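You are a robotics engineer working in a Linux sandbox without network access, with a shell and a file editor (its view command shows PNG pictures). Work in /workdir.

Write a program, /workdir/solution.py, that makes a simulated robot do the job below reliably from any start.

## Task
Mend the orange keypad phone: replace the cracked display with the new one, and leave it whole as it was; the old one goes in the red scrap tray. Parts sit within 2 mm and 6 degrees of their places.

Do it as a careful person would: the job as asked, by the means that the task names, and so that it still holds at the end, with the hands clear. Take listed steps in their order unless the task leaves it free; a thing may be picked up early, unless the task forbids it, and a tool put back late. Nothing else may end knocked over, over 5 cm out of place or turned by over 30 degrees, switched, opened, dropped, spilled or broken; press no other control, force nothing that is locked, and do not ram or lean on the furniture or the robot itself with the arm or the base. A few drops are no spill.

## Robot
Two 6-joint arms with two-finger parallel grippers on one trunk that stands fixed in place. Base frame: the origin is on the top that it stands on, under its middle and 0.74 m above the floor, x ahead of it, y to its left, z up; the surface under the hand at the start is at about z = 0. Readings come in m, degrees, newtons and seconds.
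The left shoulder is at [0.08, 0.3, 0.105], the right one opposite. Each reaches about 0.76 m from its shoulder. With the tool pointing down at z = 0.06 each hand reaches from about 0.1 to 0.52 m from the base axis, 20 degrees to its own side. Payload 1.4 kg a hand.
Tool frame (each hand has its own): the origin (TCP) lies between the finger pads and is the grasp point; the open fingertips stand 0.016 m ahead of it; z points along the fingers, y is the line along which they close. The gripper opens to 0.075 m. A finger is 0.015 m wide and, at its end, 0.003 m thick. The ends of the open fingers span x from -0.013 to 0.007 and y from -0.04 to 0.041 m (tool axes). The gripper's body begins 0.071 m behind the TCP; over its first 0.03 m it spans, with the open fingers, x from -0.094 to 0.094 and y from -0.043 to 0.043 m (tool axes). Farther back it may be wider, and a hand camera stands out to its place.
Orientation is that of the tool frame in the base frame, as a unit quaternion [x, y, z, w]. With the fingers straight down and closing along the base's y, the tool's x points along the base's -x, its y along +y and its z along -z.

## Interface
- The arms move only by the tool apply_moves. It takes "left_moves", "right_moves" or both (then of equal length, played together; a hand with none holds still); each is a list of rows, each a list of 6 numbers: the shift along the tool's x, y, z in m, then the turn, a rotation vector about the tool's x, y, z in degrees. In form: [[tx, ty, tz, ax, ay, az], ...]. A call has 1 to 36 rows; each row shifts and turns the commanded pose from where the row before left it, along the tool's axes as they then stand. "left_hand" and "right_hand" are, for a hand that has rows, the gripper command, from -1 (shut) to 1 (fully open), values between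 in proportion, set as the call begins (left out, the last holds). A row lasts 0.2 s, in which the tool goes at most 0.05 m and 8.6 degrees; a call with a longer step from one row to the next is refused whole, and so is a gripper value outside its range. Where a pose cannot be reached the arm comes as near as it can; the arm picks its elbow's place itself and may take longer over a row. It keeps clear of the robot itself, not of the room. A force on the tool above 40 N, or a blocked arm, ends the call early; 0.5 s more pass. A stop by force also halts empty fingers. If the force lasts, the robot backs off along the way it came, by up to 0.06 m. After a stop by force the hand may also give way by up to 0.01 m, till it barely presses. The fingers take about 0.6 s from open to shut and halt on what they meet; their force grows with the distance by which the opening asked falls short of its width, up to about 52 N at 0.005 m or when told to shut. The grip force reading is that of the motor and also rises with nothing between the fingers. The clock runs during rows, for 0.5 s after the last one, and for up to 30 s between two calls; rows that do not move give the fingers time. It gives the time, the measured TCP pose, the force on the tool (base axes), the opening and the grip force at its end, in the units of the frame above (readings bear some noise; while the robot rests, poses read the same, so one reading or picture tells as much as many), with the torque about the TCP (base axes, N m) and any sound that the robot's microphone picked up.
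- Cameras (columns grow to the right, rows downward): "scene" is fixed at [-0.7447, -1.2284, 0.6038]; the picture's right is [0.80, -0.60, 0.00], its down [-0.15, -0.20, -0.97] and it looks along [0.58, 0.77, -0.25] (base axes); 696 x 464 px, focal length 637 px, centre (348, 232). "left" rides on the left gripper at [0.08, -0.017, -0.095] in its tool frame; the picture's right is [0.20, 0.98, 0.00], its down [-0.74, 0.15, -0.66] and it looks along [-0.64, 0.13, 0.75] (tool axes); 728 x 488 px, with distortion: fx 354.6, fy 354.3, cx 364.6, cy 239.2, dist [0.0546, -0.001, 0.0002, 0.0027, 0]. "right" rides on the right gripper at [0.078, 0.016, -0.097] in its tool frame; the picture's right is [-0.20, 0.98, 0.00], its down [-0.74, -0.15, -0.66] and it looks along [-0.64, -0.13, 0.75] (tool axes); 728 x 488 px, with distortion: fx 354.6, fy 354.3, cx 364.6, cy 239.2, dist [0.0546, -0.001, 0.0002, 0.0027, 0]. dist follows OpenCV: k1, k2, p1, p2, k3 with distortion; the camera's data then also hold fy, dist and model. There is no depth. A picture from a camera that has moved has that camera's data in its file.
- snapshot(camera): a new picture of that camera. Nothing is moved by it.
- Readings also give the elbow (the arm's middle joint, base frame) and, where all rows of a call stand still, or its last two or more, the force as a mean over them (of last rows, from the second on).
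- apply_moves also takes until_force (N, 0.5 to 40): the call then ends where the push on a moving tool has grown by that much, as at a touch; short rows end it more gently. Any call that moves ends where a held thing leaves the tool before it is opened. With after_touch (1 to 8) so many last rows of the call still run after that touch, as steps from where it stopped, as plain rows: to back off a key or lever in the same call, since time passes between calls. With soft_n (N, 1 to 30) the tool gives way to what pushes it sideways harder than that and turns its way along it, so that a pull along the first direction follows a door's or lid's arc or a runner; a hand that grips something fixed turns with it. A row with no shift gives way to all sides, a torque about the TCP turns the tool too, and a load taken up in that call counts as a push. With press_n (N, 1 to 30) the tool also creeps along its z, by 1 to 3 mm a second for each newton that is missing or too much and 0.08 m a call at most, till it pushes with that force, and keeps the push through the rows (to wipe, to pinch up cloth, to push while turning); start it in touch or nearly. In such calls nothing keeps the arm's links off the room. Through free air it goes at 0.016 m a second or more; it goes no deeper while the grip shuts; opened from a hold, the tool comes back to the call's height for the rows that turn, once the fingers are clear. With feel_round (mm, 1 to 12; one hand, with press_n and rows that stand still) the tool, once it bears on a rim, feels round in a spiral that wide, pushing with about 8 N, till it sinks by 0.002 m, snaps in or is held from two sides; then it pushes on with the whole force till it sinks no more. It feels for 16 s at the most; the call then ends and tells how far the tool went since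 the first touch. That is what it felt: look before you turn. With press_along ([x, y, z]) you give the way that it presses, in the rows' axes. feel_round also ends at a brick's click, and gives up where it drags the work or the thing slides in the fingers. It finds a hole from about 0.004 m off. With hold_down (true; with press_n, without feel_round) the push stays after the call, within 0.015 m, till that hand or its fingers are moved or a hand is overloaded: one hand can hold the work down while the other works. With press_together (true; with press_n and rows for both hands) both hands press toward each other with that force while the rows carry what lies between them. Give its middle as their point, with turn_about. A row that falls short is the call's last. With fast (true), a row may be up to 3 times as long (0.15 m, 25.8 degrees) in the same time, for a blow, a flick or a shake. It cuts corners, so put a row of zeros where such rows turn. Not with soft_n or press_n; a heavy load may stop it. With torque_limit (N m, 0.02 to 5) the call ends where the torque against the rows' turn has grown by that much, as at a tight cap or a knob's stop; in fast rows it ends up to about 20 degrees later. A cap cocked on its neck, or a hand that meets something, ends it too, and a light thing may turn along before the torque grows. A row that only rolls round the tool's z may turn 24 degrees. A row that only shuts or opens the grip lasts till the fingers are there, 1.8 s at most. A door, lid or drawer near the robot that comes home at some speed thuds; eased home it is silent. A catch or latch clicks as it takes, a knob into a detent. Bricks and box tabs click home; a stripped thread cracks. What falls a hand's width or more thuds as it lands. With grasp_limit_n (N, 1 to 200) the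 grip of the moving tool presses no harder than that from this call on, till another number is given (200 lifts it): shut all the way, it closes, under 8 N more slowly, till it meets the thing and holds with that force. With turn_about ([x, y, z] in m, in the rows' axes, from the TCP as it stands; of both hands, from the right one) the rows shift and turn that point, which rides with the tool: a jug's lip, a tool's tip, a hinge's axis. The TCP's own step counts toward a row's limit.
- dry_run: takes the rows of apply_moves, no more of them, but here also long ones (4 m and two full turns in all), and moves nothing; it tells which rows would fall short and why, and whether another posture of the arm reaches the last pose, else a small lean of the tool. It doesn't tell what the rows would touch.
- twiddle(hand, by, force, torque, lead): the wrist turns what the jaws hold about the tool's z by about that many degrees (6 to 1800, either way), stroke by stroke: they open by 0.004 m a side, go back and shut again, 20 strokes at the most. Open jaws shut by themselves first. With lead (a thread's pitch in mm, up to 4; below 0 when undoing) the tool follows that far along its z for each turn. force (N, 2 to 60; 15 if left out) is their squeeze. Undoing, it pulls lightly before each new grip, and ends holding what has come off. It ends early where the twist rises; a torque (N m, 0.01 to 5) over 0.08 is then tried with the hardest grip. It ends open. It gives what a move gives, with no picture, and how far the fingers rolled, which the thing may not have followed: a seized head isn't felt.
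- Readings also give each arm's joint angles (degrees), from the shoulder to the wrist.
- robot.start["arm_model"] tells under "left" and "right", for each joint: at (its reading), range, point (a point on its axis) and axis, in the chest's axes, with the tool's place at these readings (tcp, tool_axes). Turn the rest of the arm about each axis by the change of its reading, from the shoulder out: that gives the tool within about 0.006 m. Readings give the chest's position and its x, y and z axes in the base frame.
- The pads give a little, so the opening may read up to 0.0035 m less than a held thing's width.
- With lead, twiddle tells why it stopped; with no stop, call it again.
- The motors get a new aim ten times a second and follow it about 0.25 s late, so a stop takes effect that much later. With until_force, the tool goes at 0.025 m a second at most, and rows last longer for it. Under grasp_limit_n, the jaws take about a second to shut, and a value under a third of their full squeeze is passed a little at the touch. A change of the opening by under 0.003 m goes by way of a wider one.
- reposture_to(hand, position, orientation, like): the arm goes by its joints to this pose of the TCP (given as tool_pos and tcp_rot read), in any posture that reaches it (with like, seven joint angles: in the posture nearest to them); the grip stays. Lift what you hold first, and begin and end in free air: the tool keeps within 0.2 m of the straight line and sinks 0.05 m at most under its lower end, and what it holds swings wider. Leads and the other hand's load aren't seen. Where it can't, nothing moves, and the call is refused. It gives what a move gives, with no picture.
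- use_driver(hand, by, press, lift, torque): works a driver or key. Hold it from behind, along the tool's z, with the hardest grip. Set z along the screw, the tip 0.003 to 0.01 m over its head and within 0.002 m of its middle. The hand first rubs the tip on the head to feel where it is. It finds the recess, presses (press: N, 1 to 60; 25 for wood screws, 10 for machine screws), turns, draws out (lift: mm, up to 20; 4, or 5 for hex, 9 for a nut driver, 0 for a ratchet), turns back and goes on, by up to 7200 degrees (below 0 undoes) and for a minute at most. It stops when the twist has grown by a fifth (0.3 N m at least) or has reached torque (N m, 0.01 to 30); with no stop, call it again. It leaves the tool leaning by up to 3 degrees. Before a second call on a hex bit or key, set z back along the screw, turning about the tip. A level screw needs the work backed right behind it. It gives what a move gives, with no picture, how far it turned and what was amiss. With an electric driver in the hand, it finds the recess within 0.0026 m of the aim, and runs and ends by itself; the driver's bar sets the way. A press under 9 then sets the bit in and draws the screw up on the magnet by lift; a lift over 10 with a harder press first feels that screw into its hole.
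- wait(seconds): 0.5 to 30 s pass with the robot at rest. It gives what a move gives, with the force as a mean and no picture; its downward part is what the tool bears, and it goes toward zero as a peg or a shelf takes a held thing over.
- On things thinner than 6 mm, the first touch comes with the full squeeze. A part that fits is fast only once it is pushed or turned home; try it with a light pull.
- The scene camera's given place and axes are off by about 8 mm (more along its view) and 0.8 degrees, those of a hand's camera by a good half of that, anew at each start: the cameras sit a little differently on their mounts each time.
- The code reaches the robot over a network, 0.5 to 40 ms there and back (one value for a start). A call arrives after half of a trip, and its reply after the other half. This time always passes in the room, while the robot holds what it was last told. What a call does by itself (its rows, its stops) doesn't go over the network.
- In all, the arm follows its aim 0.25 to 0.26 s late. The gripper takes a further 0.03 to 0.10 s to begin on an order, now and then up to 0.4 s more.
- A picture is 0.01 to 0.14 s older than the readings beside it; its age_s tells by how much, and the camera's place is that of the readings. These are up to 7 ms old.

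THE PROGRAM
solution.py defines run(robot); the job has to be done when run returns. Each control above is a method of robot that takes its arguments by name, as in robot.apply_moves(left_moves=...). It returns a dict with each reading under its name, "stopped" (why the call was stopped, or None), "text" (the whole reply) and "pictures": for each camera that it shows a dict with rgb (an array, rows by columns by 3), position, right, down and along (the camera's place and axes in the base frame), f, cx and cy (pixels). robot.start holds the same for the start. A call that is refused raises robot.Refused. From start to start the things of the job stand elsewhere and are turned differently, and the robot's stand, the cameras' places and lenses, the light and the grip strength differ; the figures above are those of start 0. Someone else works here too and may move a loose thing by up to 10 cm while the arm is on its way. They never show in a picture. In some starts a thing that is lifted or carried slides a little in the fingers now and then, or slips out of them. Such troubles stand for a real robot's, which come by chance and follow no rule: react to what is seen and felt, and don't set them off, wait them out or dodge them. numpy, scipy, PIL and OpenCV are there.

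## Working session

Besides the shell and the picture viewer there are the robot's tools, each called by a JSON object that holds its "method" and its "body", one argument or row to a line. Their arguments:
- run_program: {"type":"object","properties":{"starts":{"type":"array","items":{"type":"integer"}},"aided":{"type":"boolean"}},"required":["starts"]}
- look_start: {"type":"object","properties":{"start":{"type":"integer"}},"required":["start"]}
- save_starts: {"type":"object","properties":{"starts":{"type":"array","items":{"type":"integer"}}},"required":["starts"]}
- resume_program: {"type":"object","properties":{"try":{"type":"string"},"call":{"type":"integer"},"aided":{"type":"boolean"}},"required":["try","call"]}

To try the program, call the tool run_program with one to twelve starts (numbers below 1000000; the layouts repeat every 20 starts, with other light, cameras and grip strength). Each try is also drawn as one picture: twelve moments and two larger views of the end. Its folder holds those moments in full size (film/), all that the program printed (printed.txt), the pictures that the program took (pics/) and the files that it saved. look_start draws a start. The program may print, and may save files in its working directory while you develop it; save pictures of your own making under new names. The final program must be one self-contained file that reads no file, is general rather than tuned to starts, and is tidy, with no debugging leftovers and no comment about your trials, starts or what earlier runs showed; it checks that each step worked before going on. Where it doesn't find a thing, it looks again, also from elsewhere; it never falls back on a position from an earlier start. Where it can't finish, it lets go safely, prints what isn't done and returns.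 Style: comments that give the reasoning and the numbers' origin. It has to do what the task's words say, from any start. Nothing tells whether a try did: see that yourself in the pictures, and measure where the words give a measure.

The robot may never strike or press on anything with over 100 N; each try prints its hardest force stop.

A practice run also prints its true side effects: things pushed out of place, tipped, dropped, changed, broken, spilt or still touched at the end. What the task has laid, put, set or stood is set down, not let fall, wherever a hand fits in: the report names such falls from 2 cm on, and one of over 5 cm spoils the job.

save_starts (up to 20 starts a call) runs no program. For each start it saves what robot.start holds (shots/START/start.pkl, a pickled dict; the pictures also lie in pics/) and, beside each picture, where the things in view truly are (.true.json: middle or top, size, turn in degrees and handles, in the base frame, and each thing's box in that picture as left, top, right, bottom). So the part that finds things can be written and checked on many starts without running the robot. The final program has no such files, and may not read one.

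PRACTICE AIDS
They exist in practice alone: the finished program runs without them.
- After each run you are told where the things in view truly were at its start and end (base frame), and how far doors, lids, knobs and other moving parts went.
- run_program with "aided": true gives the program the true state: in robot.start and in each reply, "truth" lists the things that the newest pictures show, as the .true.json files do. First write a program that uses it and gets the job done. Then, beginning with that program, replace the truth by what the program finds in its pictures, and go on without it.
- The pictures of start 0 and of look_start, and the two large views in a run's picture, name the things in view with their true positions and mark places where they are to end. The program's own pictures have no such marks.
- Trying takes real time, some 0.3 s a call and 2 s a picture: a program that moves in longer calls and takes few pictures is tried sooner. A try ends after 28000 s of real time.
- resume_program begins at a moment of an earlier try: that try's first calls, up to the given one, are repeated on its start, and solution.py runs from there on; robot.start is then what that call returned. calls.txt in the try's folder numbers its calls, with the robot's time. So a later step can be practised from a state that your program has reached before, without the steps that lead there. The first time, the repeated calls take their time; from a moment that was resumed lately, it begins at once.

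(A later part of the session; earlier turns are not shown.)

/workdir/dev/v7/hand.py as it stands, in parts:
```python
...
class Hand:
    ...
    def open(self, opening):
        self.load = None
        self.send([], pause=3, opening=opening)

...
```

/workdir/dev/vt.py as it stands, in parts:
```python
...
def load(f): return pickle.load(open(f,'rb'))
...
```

{"method": "run_program", "body": {
  "starts": [8012,8113,8214,8315,8416,8517,8618,8719,8800,8901,9002,9103]
}}

```text
start 8012: the program ran to its end; ended at 292 s after 251 calls; force stops 0; side effects: none; picture: runs/044_start8012/film.png
truly, at the start (base frame, m): new display middle [0.257, 0.083, 0.016], turned -63.0 degrees; white key mat middle [0.284, 0.188, 0.038], turned -90.0 degrees; green keypad phone body middle [0.308, 0.188, 0.031], turned -90.0 degrees; orange front cover middle [0.308, 0.188, 0.036], turned -90.0 degrees; cracked display middle [0.332, 0.188, 0.036], turned -90.0 degrees; scrap tray top [0.378, 0.038, 0.004], turned -90.0 degrees; stripped grey chassis middle [0.323, -0.352, 0.027], turned -90.0 degrees; silver shield cover middle [0.379, -0.221, 0.013], turned -90.0 degrees; beige parts board middle [0.308, 0.348, 0.007], turned -90.0 degrees; white parts board middle [0.323, -0.187, 0.007], turned -90.0 degrees; phone rebuild leaflet middle [0.577, -0.352, 0.133], turned -90.0 degrees; teal logic board middle [0.363, -0.141, 0.016], turned -90.0 degrees; keypad phone leaflet middle [0.589, 0.188, 0.133], turned -93.0 degrees; grey parts board middle [0.323, -0.517, 0.009], turned -90.0 degrees; black spares board middle [0.257, 0.083, 0.007], turned -63.0 degrees; red scrap tray middle [0.378, 0.038, 0.01], turned -90.0 degrees
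truly, at the end (base frame, m): new display middle [0.332, 0.188, 0.036], turned -90.0 degrees; white key mat middle [0.284, 0.188, 0.038], turned -90.0 degrees; green keypad phone body middle [0.308, 0.188, 0.031], turned -90.0 degrees; steel display retainer middle [0.329, 0.188, 0.037], turned -90.0 degrees; orange front cover middle [0.308, 0.188, 0.036], turned -90.0 degrees; cracked display middle [0.38, 0.037, 0.006], turned -90.0 degrees; scrap tray top [0.378, 0.038, 0.004], turned -90.0 degrees; stripped grey chassis middle [0.323, -0.352, 0.027], turned -90.0 degrees; silver shield cover middle [0.379, -0.221, 0.013], turned -90.0 degrees; black spares board middle [0.257, 0.083, 0.007], turned -63.0 degrees; white parts board middle [0.323, -0.187, 0.007], turned -90.0 degrees; phone rebuild leaflet middle [0.577, -0.352, 0.133], turned -90.0 degrees; teal logic board middle [0.363, -0.141, 0.016], turned -90.0 degrees; beige parts board middle [0.308, 0.348, 0.007], turned -90.0 degrees; red scrap tray middle [0.378, 0.038, 0.01], turned -90.0 degrees; grey parts board middle [0.323, -0.517, 0.009], turned -90.0 degrees
Done: the phone has its new display, and the cracked one lies in the scrap tray.

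start 8113: the program ran to its end; ended at 280 s after 244 calls; force stops 0; side effects: none; picture: runs/044_start8113/film.png
truly, at the start (base frame, m): new display middle [0.201, 0.046, 0.016], turned -85.0 degrees; white key mat middle [0.234, 0.188, 0.038], turned -90.0 degrees; green keypad phone body middle [0.258, 0.188, 0.031], turned -90.0 degrees; orange front cover middle [0.258, 0.188, 0.036], turned -90.0 degrees; cracked display middle [0.282, 0.188, 0.036], turned -90.0 degrees; keypad phone leaflet middle [0.511, 0.254, 0.133], turned -89.0 degrees; phone rebuild leaflet middle [0.527, -0.352, 0.133], turned -90.0 degrees; silver shield cover middle [0.329, -0.221, 0.013], turned -90.0 degrees; stripped grey chassis middle [0.273, -0.352, 0.027], turned -90.0 degrees; beige parts board middle [0.258, 0.348, 0.007], turned -90.0 degrees; round gold buzzer motor middle [0.259, -0.227, 0.016], turned -90.0 degrees; teal logic board middle [0.313, -0.141, 0.016], turned -90.0 degrees; white parts board middle [0.273, -0.187, 0.007], turned -90.0 degrees; square camera module middle [0.259, -0.179, 0.018], turned -90.0 degrees; black ringer speaker middle [0.213, -0.209, 0.016], turned -90.0 degrees; grey parts board middle [0.273, -0.517, 0.009], turned -90.0 degrees
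truly, at the end (base frame, m): new display middle [0.282, 0.188, 0.036], turned -90.0 degrees; white key mat middle [0.234, 0.188, 0.038], turned -89.0 degrees; green keypad phone body middle [0.258, 0.188, 0.031], turned -90.0 degrees; steel display retainer middle [0.279, 0.188, 0.037], turned -90.0 degrees; orange front cover middle [0.258, 0.188, 0.036], turned -90.0 degrees; cracked display middle [0.329, 0.038, 0.006], turned -91.0 degrees; scrap tray top [0.328, 0.038, 0.004], turned -90.0 degrees; phone rebuild leaflet middle [0.527, -0.352, 0.133], turned -90.0 degrees; silver shield cover middle [0.329, -0.221, 0.013], turned -90.0 degrees; stripped grey chassis middle [0.273, -0.352, 0.027], turned -90.0 degrees; beige parts board middle [0.258, 0.348, 0.007], turned -90.0 degrees; round gold buzzer motor middle [0.259, -0.227, 0.016], turned -90.0 degrees; black spares board middle [0.201, 0.046, 0.007], turned -85.0 degrees; teal logic board middle [0.313, -0.141, 0.016], turned -90.0 degrees; white parts board middle [0.273, -0.187, 0.007], turned -90.0 degrees; red scrap tray middle [0.328, 0.038, 0.01], turned -90.0 degrees
Done: the phone has its new display, and the cracked one lies in the scrap tray.

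start 8214: the program ran to its end; ended at 275 s after 236 calls; force stops 0; side effects: none; picture: runs/044_start8214/film.png
truly, at the start (base frame, m): new display middle [0.255, 0.128, 0.016], turned -73.0 degrees; white key mat middle [0.284, 0.288, 0.038], turned -90.0 degrees; green keypad phone body middle [0.308, 0.288, 0.031], turned -90.0 degrees; steel display retainer middle [0.329, 0.288, 0.037], turned -90.0 degrees; orange front cover middle [0.308, 0.288, 0.036], turned -90.0 degrees; cracked display middle [0.332, 0.288, 0.036], turned -90.0 degrees; scrap tray top [0.378, 0.138, 0.004], turned -90.0 degrees; stripped grey chassis middle [0.323, -0.252, 0.027], turned -90.0 degrees; phone rebuild leaflet middle [0.577, -0.252, 0.133], turned -90.0 degrees; grey parts board middle [0.323, -0.417, 0.009], turned -90.0 degrees; keypad phone leaflet middle [0.588, 0.349, 0.133], turned -98.0 degrees; red scrap tray middle [0.378, 0.138, 0.01], turned -90.0 degrees; beige parts board middle [0.308, 0.448, 0.007], turned -90.0 degrees; silver shield cover middle [0.379, -0.121, 0.013], turned -90.0 degrees; black spares board middle [0.255, 0.128, 0.007], turned -73.0 degrees; white parts board middle [0.323, -0.087, 0.007], turned -90.0 degrees
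truly, at the end (base frame, m): new display middle [0.332, 0.288, 0.036], turned -90.0 degrees; white key mat middle [0.284, 0.288, 0.038], turned -90.0 degrees; green keypad phone body middle [0.308, 0.288, 0.031], turned -90.0 degrees; steel display retainer middle [0.329, 0.288, 0.037], turned -90.0 degrees; orange front cover middle [0.308, 0.288, 0.036], turned -90.0 degrees; cracked display middle [0.38, 0.137, 0.006], turned -90.0 degrees; scrap tray top [0.378, 0.138, 0.004], turned -90.0 degrees; stripped grey chassis middle [0.323, -0.252, 0.027], turned -90.0 degrees; phone rebuild leaflet middle [0.577, -0.252, 0.133], turned -90.0 degrees; grey parts board middle [0.323, -0.417, 0.009], turned -90.0 degrees; beige parts board middle [0.308, 0.448, 0.007], turned -90.0 degrees; red scrap tray middle [0.378, 0.138, 0.01], turned -90.0 degrees; black spares board middle [0.255, 0.128, 0.007], turned -73.0 degrees; silver shield cover middle [0.379, -0.121, 0.013], turned -90.0 degrees; white parts board middle [0.323, -0.087, 0.007], turned -90.0 degrees; keypad phone leaflet middle [0.588, 0.349, 0.133], turned -98.0 degrees
Done: the phone has its new display, and the cracked one lies in the scrap tray.

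start 8315: the program ran to its end; ended at 375 s after 308 calls; force stops 0; side effects: none; picture: runs/044_start8315/film.png
truly, at the start (base frame, m): new display middle [0.225, 0.126, 0.016], turned -81.0 degrees; white key mat middle [0.284, 0.238, 0.038], turned -90.0 degrees; steel display retainer middle [0.329, 0.238, 0.037], turned -90.0 degrees; orange front cover middle [0.308, 0.238, 0.036], turned -90.0 degrees; cracked display middle [0.332, 0.238, 0.036], turned -90.0 degrees; scrap tray top [0.378, 0.088, 0.004], turned -90.0 degrees; stripped grey chassis middle [0.323, -0.302, 0.027], turned -90.0 degrees; silver shield cover middle [0.379, -0.171, 0.013], turned -90.0 degrees; beige parts board middle [0.308, 0.398, 0.007], turned -90.0 degrees; phone rebuild leaflet middle [0.577, -0.302, 0.133], turned -90.0 degrees; keypad phone leaflet middle [0.598, 0.22, 0.133], turned -84.0 degrees; white parts board middle [0.323, -0.137, 0.007], turned -90.0 degrees; black ringer speaker middle [0.263, -0.159, 0.016], turned -90.0 degrees; grey parts board middle [0.323, -0.467, 0.009], turned -90.0 degrees; teal logic board middle [0.363, -0.091, 0.016], turned -90.0 degrees; red scrap tray middle [0.378, 0.088, 0.01], turned -90.0 degrees
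truly, at the end (base frame, m): new display middle [0.332, 0.238, 0.036], turned -90.0 degrees; white key mat middle [0.284, 0.238, 0.038], turned -89.0 degrees; steel display retainer middle [0.329, 0.238, 0.037], turned -90.0 degrees; orange front cover middle [0.308, 0.238, 0.036], turned -90.0 degrees; cracked display middle [0.38, 0.087, 0.006], turned -90.0 degrees; scrap tray top [0.378, 0.088, 0.004], turned -90.0 degrees; stripped grey chassis middle [0.323, -0.302, 0.027], turned -90.0 degrees; silver shield cover middle [0.379, -0.171, 0.013], turned -90.0 degrees; phone rebuild leaflet middle [0.577, -0.302, 0.133], turned -90.0 degrees; black spares board middle [0.225, 0.126, 0.007], turned -81.0 degrees; beige parts board middle [0.308, 0.398, 0.007], turned -90.0 degrees; red scrap tray middle [0.378, 0.088, 0.01], turned -90.0 degrees; white parts board middle [0.323, -0.137, 0.007], turned -90.0 degrees; black ringer speaker middle [0.263, -0.159, 0.016], turned -90.0 degrees; grey parts board middle [0.323, -0.467, 0.009], turned -90.0 degrees; teal logic board middle [0.363, -0.091, 0.016], turned -90.0 degrees
Done: the phone has its new display, and the cracked one lies in the scrap tray.

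start 8416: the program ran to its end; ended at 278 s after 237 calls; force stops 0; side effects: none; picture: runs/044_start8416/film.png
truly, at the start (base frame, m): new display middle [0.149, 0.057, 0.016], turned -120.0 degrees; white key mat middle [0.234, 0.188, 0.038], turned -90.0 degrees; green keypad phone body middle [0.258, 0.188, 0.031], turned -90.0 degrees; orange front cover middle [0.258, 0.188, 0.036], turned -90.0 degrees; cracked display middle [0.282, 0.188, 0.036], turned -90.0 degrees; scrap tray top [0.328, 0.038, 0.004], turned -90.0 degrees; phone rebuild leaflet middle [0.527, -0.352, 0.133], turned -90.0 degrees; silver shield cover middle [0.329, -0.221, 0.013], turned -90.0 degrees; stripped grey chassis middle [0.273, -0.352, 0.027], turned -90.0 degrees; beige parts board middle [0.258, 0.348, 0.007], turned -90.0 degrees; white parts board middle [0.273, -0.187, 0.007], turned -90.0 degrees; keypad phone leaflet middle [0.568, 0.12, 0.133], turned -91.0 degrees; grey parts board middle [0.273, -0.517, 0.009], turned -90.0 degrees; red scrap tray middle [0.328, 0.038, 0.01], turned -90.0 degrees; black spares board middle [0.149, 0.057, 0.007], turned -120.0 degrees
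truly, at the end (base frame, m): new display middle [0.282, 0.188, 0.036], turned -90.0 degrees; white key mat middle [0.234, 0.188, 0.038], turned -90.0 degrees; green keypad phone body middle [0.258, 0.188, 0.031], turned -90.0 degrees; steel display retainer middle [0.279, 0.188, 0.037], turned -90.0 degrees; orange front cover middle [0.258, 0.188, 0.036], turned -90.0 degrees; cracked display middle [0.329, 0.038, 0.006], turned -90.0 degrees; scrap tray top [0.328, 0.038, 0.004], turned -90.0 degrees; phone rebuild leaflet middle [0.527, -0.352, 0.133], turned -90.0 degrees; silver shield cover middle [0.329, -0.221, 0.013], turned -90.0 degrees; stripped grey chassis middle [0.273, -0.352, 0.027], turned -90.0 degrees; beige parts board middle [0.258, 0.348, 0.007], turned -90.0 degrees; red scrap tray middle [0.328, 0.038, 0.01], turned -90.0 degrees; white parts board middle [0.273, -0.187, 0.007], turned -90.0 degrees; black spares board middle [0.149, 0.057, 0.007], turned -120.0 degrees; grey parts board middle [0.273, -0.517, 0.009], turned -90.0 degrees; keypad phone leaflet middle [0.568, 0.12, 0.133], turned -91.0 degrees
Done: the phone has its new display, and the cracked one lies in the scrap tray.

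start 8517: the program ran to its end; ended at 278 s after 241 calls; force stops 0; side effects: none; picture: runs/044_start8517/film.png
truly, at the start (base frame, m): new display middle [0.207, 0.083, 0.016], turned -88.0 degrees; white key mat middle [0.234, 0.288, 0.038], turned -90.0 degrees; green keypad phone body middle [0.258, 0.288, 0.031], turned -90.0 degrees; orange front cover middle [0.258, 0.288, 0.036], turned -90.0 degrees; cracked display middle [0.282, 0.288, 0.036], turned -90.0 degrees; scrap tray top [0.337, 0.185, 0.004], turned 117.0 degrees; phone rebuild leaflet middle [0.527, -0.252, 0.133], turned -90.0 degrees; keypad phone leaflet middle [0.548, 0.242, 0.133], turned -86.0 degrees; stripped grey chassis middle [0.273, -0.252, 0.027], turned -90.0 degrees; red scrap tray middle [0.337, 0.185, 0.01], turned 117.0 degrees; grey parts board middle [0.273, -0.417, 0.009], turned -90.0 degrees; silver shield cover middle [0.329, -0.121, 0.013], turned -90.0 degrees; beige parts board middle [0.258, 0.448, 0.007], turned -90.0 degrees; slim black battery middle [0.197, -0.417, 0.017], turned 0.0 degrees; white parts board middle [0.273, -0.087, 0.007], turned -90.0 degrees; black spares board middle [0.207, 0.083, 0.007], turned -88.0 degrees
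truly, at the end (base frame, m): new display middle [0.282, 0.288, 0.036], turned -90.0 degrees; white key mat middle [0.234, 0.288, 0.038], turned -90.0 degrees; green keypad phone body middle [0.258, 0.288, 0.031], turned -90.0 degrees; steel display retainer middle [0.279, 0.288, 0.037], turned -90.0 degrees; orange front cover middle [0.258, 0.288, 0.036], turned -90.0 degrees; cracked display middle [0.338, 0.184, 0.006], turned -91.0 degrees; scrap tray top [0.337, 0.185, 0.004], turned 117.0 degrees; phone rebuild leaflet middle [0.527, -0.252, 0.133], turned -90.0 degrees; stripped grey chassis middle [0.273, -0.252, 0.027], turned -90.0 degrees; red scrap tray middle [0.337, 0.185, 0.01], turned 117.0 degrees; beige parts board middle [0.258, 0.448, 0.007], turned -90.0 degrees; grey parts board middle [0.273, -0.417, 0.009], turned -90.0 degrees; silver shield cover middle [0.329, -0.121, 0.013], turned -90.0 degrees; black spares board middle [0.207, 0.083, 0.007], turned -88.0 degrees; slim black battery middle [0.197, -0.417, 0.017], turned 0.0 degrees; white parts board middle [0.273, -0.087, 0.007], turned -90.0 degrees
Done: the phone has its new display, and the cracked one lies in the scrap tray.

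start 8618: the program ran to its end; ended at 292 s after 247 calls; force stops 0; side effects: none; picture: runs/044_start8618/film.png
truly, at the start (base frame, m): new display middle [0.188, 0.247, 0.016], turned -98.0 degrees; white key mat middle [0.284, 0.338, 0.038], turned -90.0 degrees; green keypad phone body middle [0.308, 0.338, 0.031], turned -90.0 degrees; steel display retainer middle [0.329, 0.338, 0.037], turned -90.0 degrees; orange front cover middle [0.308, 0.338, 0.036], turned -90.0 degrees; cracked display middle [0.332, 0.338, 0.036], turned -90.0 degrees; scrap tray top [0.363, 0.241, 0.004], turned -179.0 degrees; red scrap tray middle [0.363, 0.241, 0.01], turned -179.0 degrees; keypad phone leaflet middle [0.552, 0.306, 0.133], turned -94.0 degrees; stripped grey chassis middle [0.323, -0.202, 0.027], turned -90.0 degrees; grey parts board middle [0.323, -0.367, 0.009], turned -90.0 degrees; phone rebuild leaflet middle [0.577, -0.202, 0.133], turned -90.0 degrees; black spares board middle [0.188, 0.247, 0.007], turned -98.0 degrees; beige parts board middle [0.308, 0.498, 0.007], turned -90.0 degrees; silver shield cover middle [0.379, -0.071, 0.013], turned -90.0 degrees; round gold buzzer motor middle [0.309, -0.077, 0.016], turned -90.0 degrees
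truly, at the end (base frame, m): new display middle [0.332, 0.338, 0.036], turned -90.0 degrees; white key mat middle [0.284, 0.338, 0.038], turned -90.0 degrees; green keypad phone body middle [0.308, 0.338, 0.031], turned -90.0 degrees; steel display retainer middle [0.329, 0.338, 0.037], turned -90.0 degrees; orange front cover middle [0.308, 0.338, 0.036], turned -90.0 degrees; cracked display middle [0.368, 0.241, 0.006], turned -90.0 degrees; scrap tray top [0.363, 0.241, 0.004], turned -179.0 degrees; red scrap tray middle [0.363, 0.241, 0.01], turned -179.0 degrees; stripped grey chassis middle [0.323, -0.202, 0.027], turned -90.0 degrees; grey parts board middle [0.323, -0.367, 0.009], turned -90.0 degrees; black spares board middle [0.188, 0.247, 0.007], turned -98.0 degrees; beige parts board middle [0.308, 0.498, 0.007], turned -90.0 degrees; phone rebuild leaflet middle [0.577, -0.202, 0.133], turned -90.0 degrees; keypad phone leaflet middle [0.552, 0.306, 0.133], turned -94.0 degrees; silver shield cover middle [0.379, -0.071, 0.013], turned -90.0 degrees; round gold buzzer motor middle [0.309, -0.077, 0.016], turned -90.0 degrees
Done: the phone has its new display, and the cracked one lies in the scrap tray.

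start 8719: the program ran to its end; ended at 293 s after 249 calls; force stops 0; side effects: none; picture: runs/044_start8719/film.png
truly, at the start (base frame, m): new display middle [0.199, 0.172, 0.016], turned -95.0 degrees; white key mat middle [0.234, 0.288, 0.038], turned -90.0 degrees; green keypad phone body middle [0.258, 0.288, 0.031], turned -90.0 degrees; orange front cover middle [0.258, 0.288, 0.036], turned -90.0 degrees; cracked display middle [0.282, 0.288, 0.036], turned -90.0 degrees; scrap tray top [0.323, 0.182, 0.004], turned -71.0 degrees; phone rebuild leaflet middle [0.527, -0.252, 0.133], turned -90.0 degrees; keypad phone leaflet middle [0.523, 0.228, 0.133], turned -91.0 degrees; stripped grey chassis middle [0.273, -0.252, 0.027], turned -90.0 degrees; red scrap tray middle [0.323, 0.182, 0.01], turned -71.0 degrees; grey parts board middle [0.273, -0.417, 0.009], turned -90.0 degrees; silver shield cover middle [0.329, -0.121, 0.013], turned -90.0 degrees; beige parts board middle [0.258, 0.448, 0.007], turned -90.0 degrees; round gold buzzer motor middle [0.259, -0.127, 0.016], turned -90.0 degrees; black spares board middle [0.199, 0.172, 0.007], turned -95.0 degrees; white parts board middle [0.273, -0.087, 0.007], turned -90.0 degrees
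truly, at the end (base frame, m): new display middle [0.282, 0.288, 0.036], turned -90.0 degrees; white key mat middle [0.234, 0.288, 0.038], turned -90.0 degrees; green keypad phone body middle [0.258, 0.288, 0.031], turned -90.0 degrees; steel display retainer middle [0.279, 0.288, 0.037], turned -90.0 degrees; orange front cover middle [0.258, 0.288, 0.036], turned -90.0 degrees; cracked display middle [0.323, 0.183, 0.006], turned -90.0 degrees; scrap tray top [0.323, 0.182, 0.004], turned -71.0 degrees; phone rebuild leaflet middle [0.527, -0.252, 0.133], turned -90.0 degrees; stripped grey chassis middle [0.273, -0.252, 0.027], turned -90.0 degrees; red scrap tray middle [0.323, 0.182, 0.01], turned -71.0 degrees; black spares board middle [0.199, 0.172, 0.007], turned -95.0 degrees; beige parts board middle [0.258, 0.448, 0.007], turned -90.0 degrees; grey parts board middle [0.273, -0.417, 0.009], turned -90.0 degrees; silver shield cover middle [0.329, -0.121, 0.013], turned -90.0 degrees; round gold buzzer motor middle [0.259, -0.127, 0.016], turned -90.0 degrees; keypad phone leaflet middle [0.523, 0.228, 0.133], turned -91.0 degrees
Done: the phone has its new display, and the cracked one lies in the scrap tray.

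start 8800: the program ran to its end; ended at 289 s after 260 calls; force stops 0; side effects: none; picture: runs/044_start8800/film.png
truly, at the start (base frame, m): new display middle [0.157, 0.071, 0.016], turned -86.0 degrees; white key mat middle [0.184, 0.188, 0.038], turned -90.0 degrees; green keypad phone body middle [0.208, 0.188, 0.031], turned -90.0 degrees; orange front cover middle [0.208, 0.188, 0.036], turned -90.0 degrees; scrap tray top [0.278, 0.038, 0.004], turned -90.0 degrees; silver shield cover middle [0.279, -0.221, 0.013], turned -90.0 degrees; stripped grey chassis middle [0.223, -0.352, 0.027], turned -90.0 degrees; phone rebuild leaflet middle [0.477, -0.352, 0.133], turned -90.0 degrees; white parts board middle [0.223, -0.187, 0.007], turned -90.0 degrees; keypad phone leaflet middle [0.511, 0.15, 0.133], turned -85.0 degrees; teal logic board middle [0.263, -0.141, 0.016], turned -90.0 degrees; black ringer speaker middle [0.163, -0.209, 0.016], turned -90.0 degrees; beige parts board middle [0.208, 0.348, 0.007], turned -90.0 degrees; grey parts board middle [0.223, -0.517, 0.009], turned -90.0 degrees; slim black battery middle [0.147, -0.517, 0.017], turned 0.0 degrees; red scrap tray middle [0.278, 0.038, 0.01], turned -90.0 degrees
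truly, at the end (base frame, m): new display middle [0.232, 0.188, 0.036], turned -90.0 degrees; white key mat middle [0.184, 0.188, 0.038], turned -90.0 degrees; green keypad phone body middle [0.208, 0.188, 0.031], turned -90.0 degrees; steel display retainer middle [0.229, 0.188, 0.037], turned -91.0 degrees; orange front cover middle [0.208, 0.188, 0.036], turned -90.0 degrees; cracked display middle [0.278, 0.037, 0.006], turned -91.0 degrees; scrap tray top [0.278, 0.038, 0.004], turned -90.0 degrees; silver shield cover middle [0.279, -0.221, 0.013], turned -90.0 degrees; stripped grey chassis middle [0.223, -0.352, 0.027], turned -90.0 degrees; black spares board middle [0.157, 0.071, 0.007], turned -86.0 degrees; phone rebuild leaflet middle [0.477, -0.352, 0.133], turned -90.0 degrees; white parts board middle [0.223, -0.187, 0.007], turned -90.0 degrees; teal logic board middle [0.263, -0.141, 0.016], turned -90.0 degrees; red scrap tray middle [0.278, 0.038, 0.01], turned -90.0 degrees; beige parts board middle [0.208, 0.348, 0.007], turned -90.0 degrees; black ringer speaker middle [0.163, -0.209, 0.016], turned -90.0 degrees
Done: the phone has its new display, and the cracked one lies in the scrap tray.

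start 8901: the program ran to its end; ended at 350 s after 293 calls; force stops 0; side effects: none; picture: runs/044_start8901/film.png
truly, at the start (base frame, m): new display middle [0.199, 0.208, 0.016], turned -104.0 degrees; white key mat middle [0.284, 0.338, 0.038], turned -90.0 degrees; green keypad phone body middle [0.308, 0.338, 0.031], turned -90.0 degrees; steel display retainer middle [0.329, 0.338, 0.037], turned -90.0 degrees; orange front cover middle [0.308, 0.338, 0.036], turned -90.0 degrees; cracked display middle [0.332, 0.338, 0.036], turned -90.0 degrees; scrap tray top [0.361, 0.193, 0.004], turned 78.0 degrees; stripped grey chassis middle [0.323, -0.202, 0.027], turned -90.0 degrees; red scrap tray middle [0.361, 0.193, 0.01], turned 78.0 degrees; grey parts board middle [0.323, -0.367, 0.009], turned -90.0 degrees; keypad phone leaflet middle [0.576, 0.354, 0.133], turned -96.0 degrees; phone rebuild leaflet middle [0.577, -0.202, 0.133], turned -90.0 degrees; black spares board middle [0.199, 0.208, 0.007], turned -104.0 degrees; beige parts board middle [0.308, 0.498, 0.007], turned -90.0 degrees; black ringer speaker middle [0.263, -0.059, 0.016], turned -90.0 degrees; white parts board middle [0.323, -0.037, 0.007], turned -90.0 degrees
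truly, at the end (base frame, m): new display middle [0.332, 0.338, 0.036], turned -90.0 degrees; white key mat middle [0.284, 0.338, 0.038], turned -89.0 degrees; green keypad phone body middle [0.308, 0.338, 0.031], turned -90.0 degrees; steel display retainer middle [0.329, 0.338, 0.037], turned -90.0 degrees; orange front cover middle [0.308, 0.338, 0.036], turned -90.0 degrees; cracked display middle [0.362, 0.192, 0.006], turned -90.0 degrees; scrap tray top [0.361, 0.193, 0.004], turned 78.0 degrees; stripped grey chassis middle [0.323, -0.202, 0.027], turned -90.0 degrees; grey parts board middle [0.323, -0.367, 0.009], turned -90.0 degrees; beige parts board middle [0.308, 0.498, 0.007], turned -90.0 degrees; red scrap tray middle [0.361, 0.193, 0.01], turned 78.0 degrees; phone rebuild leaflet middle [0.577, -0.202, 0.133], turned -90.0 degrees; black spares board middle [0.199, 0.208, 0.007], turned -104.0 degrees; keypad phone leaflet middle [0.576, 0.354, 0.133], turned -96.0 degrees; black ringer speaker middle [0.263, -0.059, 0.016], turned -90.0 degrees; white parts board middle [0.323, -0.037, 0.007], turned -90.0 degrees
Done: the phone has its new display, and the cracked one lies in the scrap tray.

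start 9002: the program ran to its end; ended at 301 s after 268 calls; force stops 0; side effects: none; picture: runs/044_start9002/film.png
truly, at the start (base frame, m): new display middle [0.165, 0.096, 0.016], turned -107.0 degrees; white key mat middle [0.234, 0.188, 0.038], turned -90.0 degrees; green keypad phone body middle [0.258, 0.188, 0.031], turned -90.0 degrees; orange front cover middle [0.258, 0.188, 0.036], turned -90.0 degrees; cracked display middle [0.282, 0.188, 0.036], turned -90.0 degrees; scrap tray top [0.328, 0.038, 0.004], turned -90.0 degrees; phone rebuild leaflet middle [0.527, -0.352, 0.133], turned -90.0 degrees; silver shield cover middle [0.329, -0.221, 0.013], turned -90.0 degrees; keypad phone leaflet middle [0.538, 0.23, 0.133], turned -90.0 degrees; stripped grey chassis middle [0.273, -0.352, 0.027], turned -90.0 degrees; beige parts board middle [0.258, 0.348, 0.007], turned -90.0 degrees; white parts board middle [0.273, -0.187, 0.007], turned -90.0 degrees; blue earphone socket middle [0.259, -0.131, 0.017], turned -90.0 degrees; green port board middle [0.213, -0.145, 0.016], turned -90.0 degrees; grey parts board middle [0.273, -0.517, 0.009], turned -90.0 degrees; red scrap tray middle [0.328, 0.038, 0.01], turned -90.0 degrees
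truly, at the end (base frame, m): new display middle [0.282, 0.188, 0.036], turned -90.0 degrees; white key mat middle [0.234, 0.188, 0.038], turned -90.0 degrees; green keypad phone body middle [0.258, 0.188, 0.031], turned -90.0 degrees; steel display retainer middle [0.279, 0.188, 0.037], turned -90.0 degrees; orange front cover middle [0.258, 0.188, 0.036], turned -90.0 degrees; cracked display middle [0.33, 0.037, 0.006], turned -90.0 degrees; scrap tray top [0.328, 0.038, 0.004], turned -90.0 degrees; phone rebuild leaflet middle [0.527, -0.352, 0.133], turned -90.0 degrees; silver shield cover middle [0.329, -0.221, 0.013], turned -90.0 degrees; stripped grey chassis middle [0.273, -0.352, 0.027], turned -90.0 degrees; black spares board middle [0.165, 0.096, 0.007], turned -107.0 degrees; beige parts board middle [0.258, 0.348, 0.007], turned -90.0 degrees; red scrap tray middle [0.328, 0.038, 0.01], turned -90.0 degrees; white parts board middle [0.273, -0.187, 0.007], turned -90.0 degrees; blue earphone socket middle [0.259, -0.131, 0.017], turned -90.0 degrees; green port board middle [0.213, -0.145, 0.016], turned -90.0 degrees
Done: the phone has its new display, and the cracked one lies in the scrap tray.

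start 9103: the program ran to its end; ended at 798 s after 787 calls; force stops 0; side effects: none; picture: runs/044_start9103/film.png
truly, at the start (base frame, m): new display middle [0.149, 0.2, 0.016], turned -99.0 degrees; white key mat middle [0.234, 0.288, 0.038], turned -90.0 degrees; green keypad phone body middle [0.258, 0.288, 0.031], turned -90.0 degrees; orange front cover middle [0.258, 0.288, 0.036], turned -90.0 degrees; cracked display middle [0.282, 0.288, 0.036], turned -90.0 degrees; scrap tray top [0.328, 0.138, 0.004], turned -90.0 degrees; keypad phone leaflet middle [0.529, 0.296, 0.133], turned -83.0 degrees; phone rebuild leaflet middle [0.527, -0.252, 0.133], turned -90.0 degrees; stripped grey chassis middle [0.273, -0.252, 0.027], turned -90.0 degrees; red scrap tray middle [0.328, 0.138, 0.01], turned -90.0 degrees; grey parts board middle [0.273, -0.417, 0.009], turned -90.0 degrees; beige parts board middle [0.258, 0.448, 0.007], turned -90.0 degrees; round gold buzzer motor middle [0.259, -0.127, 0.016], turned -90.0 degrees; white parts board middle [0.273, -0.087, 0.007], turned -90.0 degrees; square camera module middle [0.259, -0.079, 0.018], turned -90.0 degrees; teal logic board middle [0.313, -0.041, 0.016], turned -90.0 degrees
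truly, at the end (base frame, m): new display middle [0.282, 0.288, 0.036], turned -90.0 degrees; white key mat middle [0.234, 0.288, 0.038], turned -90.0 degrees; green keypad phone body middle [0.258, 0.288, 0.031], turned -90.0 degrees; steel display retainer middle [0.279, 0.288, 0.037], turned -90.0 degrees; orange front cover middle [0.258, 0.288, 0.036], turned -90.0 degrees; cracked display middle [0.328, 0.137, 0.006], turned -90.0 degrees; scrap tray top [0.328, 0.138, 0.004], turned -90.0 degrees; phone rebuild leaflet middle [0.527, -0.252, 0.133], turned -90.0 degrees; stripped grey chassis middle [0.273, -0.252, 0.027], turned -90.0 degrees; black spares board middle [0.149, 0.2, 0.007], turned -99.0 degrees; red scrap tray middle [0.328, 0.138, 0.01], turned -90.0 degrees; beige parts board middle [0.258, 0.448, 0.007], turned -90.0 degrees; grey parts board middle [0.273, -0.417, 0.009], turned -90.0 degrees; round gold buzzer motor middle [0.259, -0.127, 0.016], turned -90.0 degrees; keypad phone leaflet middle [0.529, 0.296, 0.133], turned -83.0 degrees; white parts board middle [0.273, -0.087, 0.007], turned -90.0 degrees
the key mat slipped out of the fingers; trying again
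a move was cut short: stopped in row 1 (left hand): the held thing left the tool; the commanded pose is now the measured one; trying again
the new display slipped out of the fingers; trying again
the fingers do not get down beside the new display; trying again
the fingers do not get down beside the new display; trying again
the fingers do not get down beside the new display; trying again
the fingers do not get down beside the new display; trying again
Done: the phone has its new display, and the cracked one lies in the scrap tray.
```

```bash
cd /workdir
python3 - <<'EOF'
import glob,json,numpy as np
d='/workdir/runs/044_start9103'
fs=sorted(glob.glob(d+'/pics/*_left.json')); print(len(fs))
print(' '.join('%d:(%.0f,%.0f,%.0f)'%(int(f.split('/')[-1][:3]),*(1000*np.array(json.load(open(f))['position']))) for f in fs[:75]))
EOF
```

```text
104
0:(320,282,212) 7:(123,282,227) 10:(123,282,227) 14:(159,271,202) 17:(152,271,230) 21:(160,267,230) 25:(56,270,220) 28:(180,273,167) 36:(180,275,147) 40:(179,276,161) 44:(178,459,162) 56:(162,493,164) 60:(158,280,167) 68:(155,274,151) 77:(156,275,166) 85:(158,277,154) 89:(158,278,168) 92:(193,418,160) 104:(216,392,164) 108:(208,277,166) 118:(205,274,150) 122:(206,274,164) 125:(200,438,161) 137:(230,442,163) 140:(206,279,166) 149:(205,275,150) 153:(205,274,164) 156:(252,125,162) 167:(251,124,164) 171:(73,201,166) 178:(69,200,132) 182:(69,200,147) 188:(69,199,168) 192:(70,188,226) 195:(138,235,167) 210:(149,234,129) 222:(150,234,130) 234:(150,234,130) 246:(150,234,130) 260:(157,233,130) 274:(144,237,131) 285:(144,238,131) 297:(144,238,131) 309:(144,239,131) 314:(137,236,168) 329:(150,234,130) 341:(150,234,130) 352:(150,234,130) 364:(150,234,130) 377:(157,233,130) 391:(144,237,130) 403:(144,238,130) 414:(144,238,130) 426:(144,238,130)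 431:(136,236,166) 445:(151,233,130) 457:(150,234,130) 468:(150,234,130) 480:(150,235,130) 493:(156,233,130) 507:(144,237,130) 518:(144,238,130) 530:(145,238,131) 541:(144,238,131) 546:(136,236,166) 561:(151,234,130) 572:(151,235,130) 583:(151,236,130) 595:(151,236,130) 608:(156,233,130) 620:(155,234,129) 633:(145,236,130) 644:(144,236,130) 656:(144,236,130) 667:(144,236,130)
```

```bash
cd /workdir && md5sum solution.py && wc -l solution.py && ls runs | tail -15 && cat runs/044_start9103/printed.txt | tail -30
```

```text
756178d83d7b6e384a216c120e7bdf2c  solution.py
1107 solution.py
043_start7609
043_start7710
043_start7811
044_start8012
044_start8113
044_start8214
044_start8315
044_start8416
044_start8517
044_start8618
044_start8719
044_start8800
044_start8901
044_start9002
044_start9103
the key mat slipped out of the fingers; trying again
a move was cut short: stopped in row 1 (left hand): the held thing left the tool; the commanded pose is now the measured one; trying again
the new display slipped out of the fingers; trying again
the fingers do not get down beside the new display; trying again
the fingers do not get down beside the new display; trying again
the fingers do not get down beside the new display; trying again
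the fingers do not get down beside the new display; trying again
Done: the phone has its new display, and the cracked one lies in the scrap tray.
```

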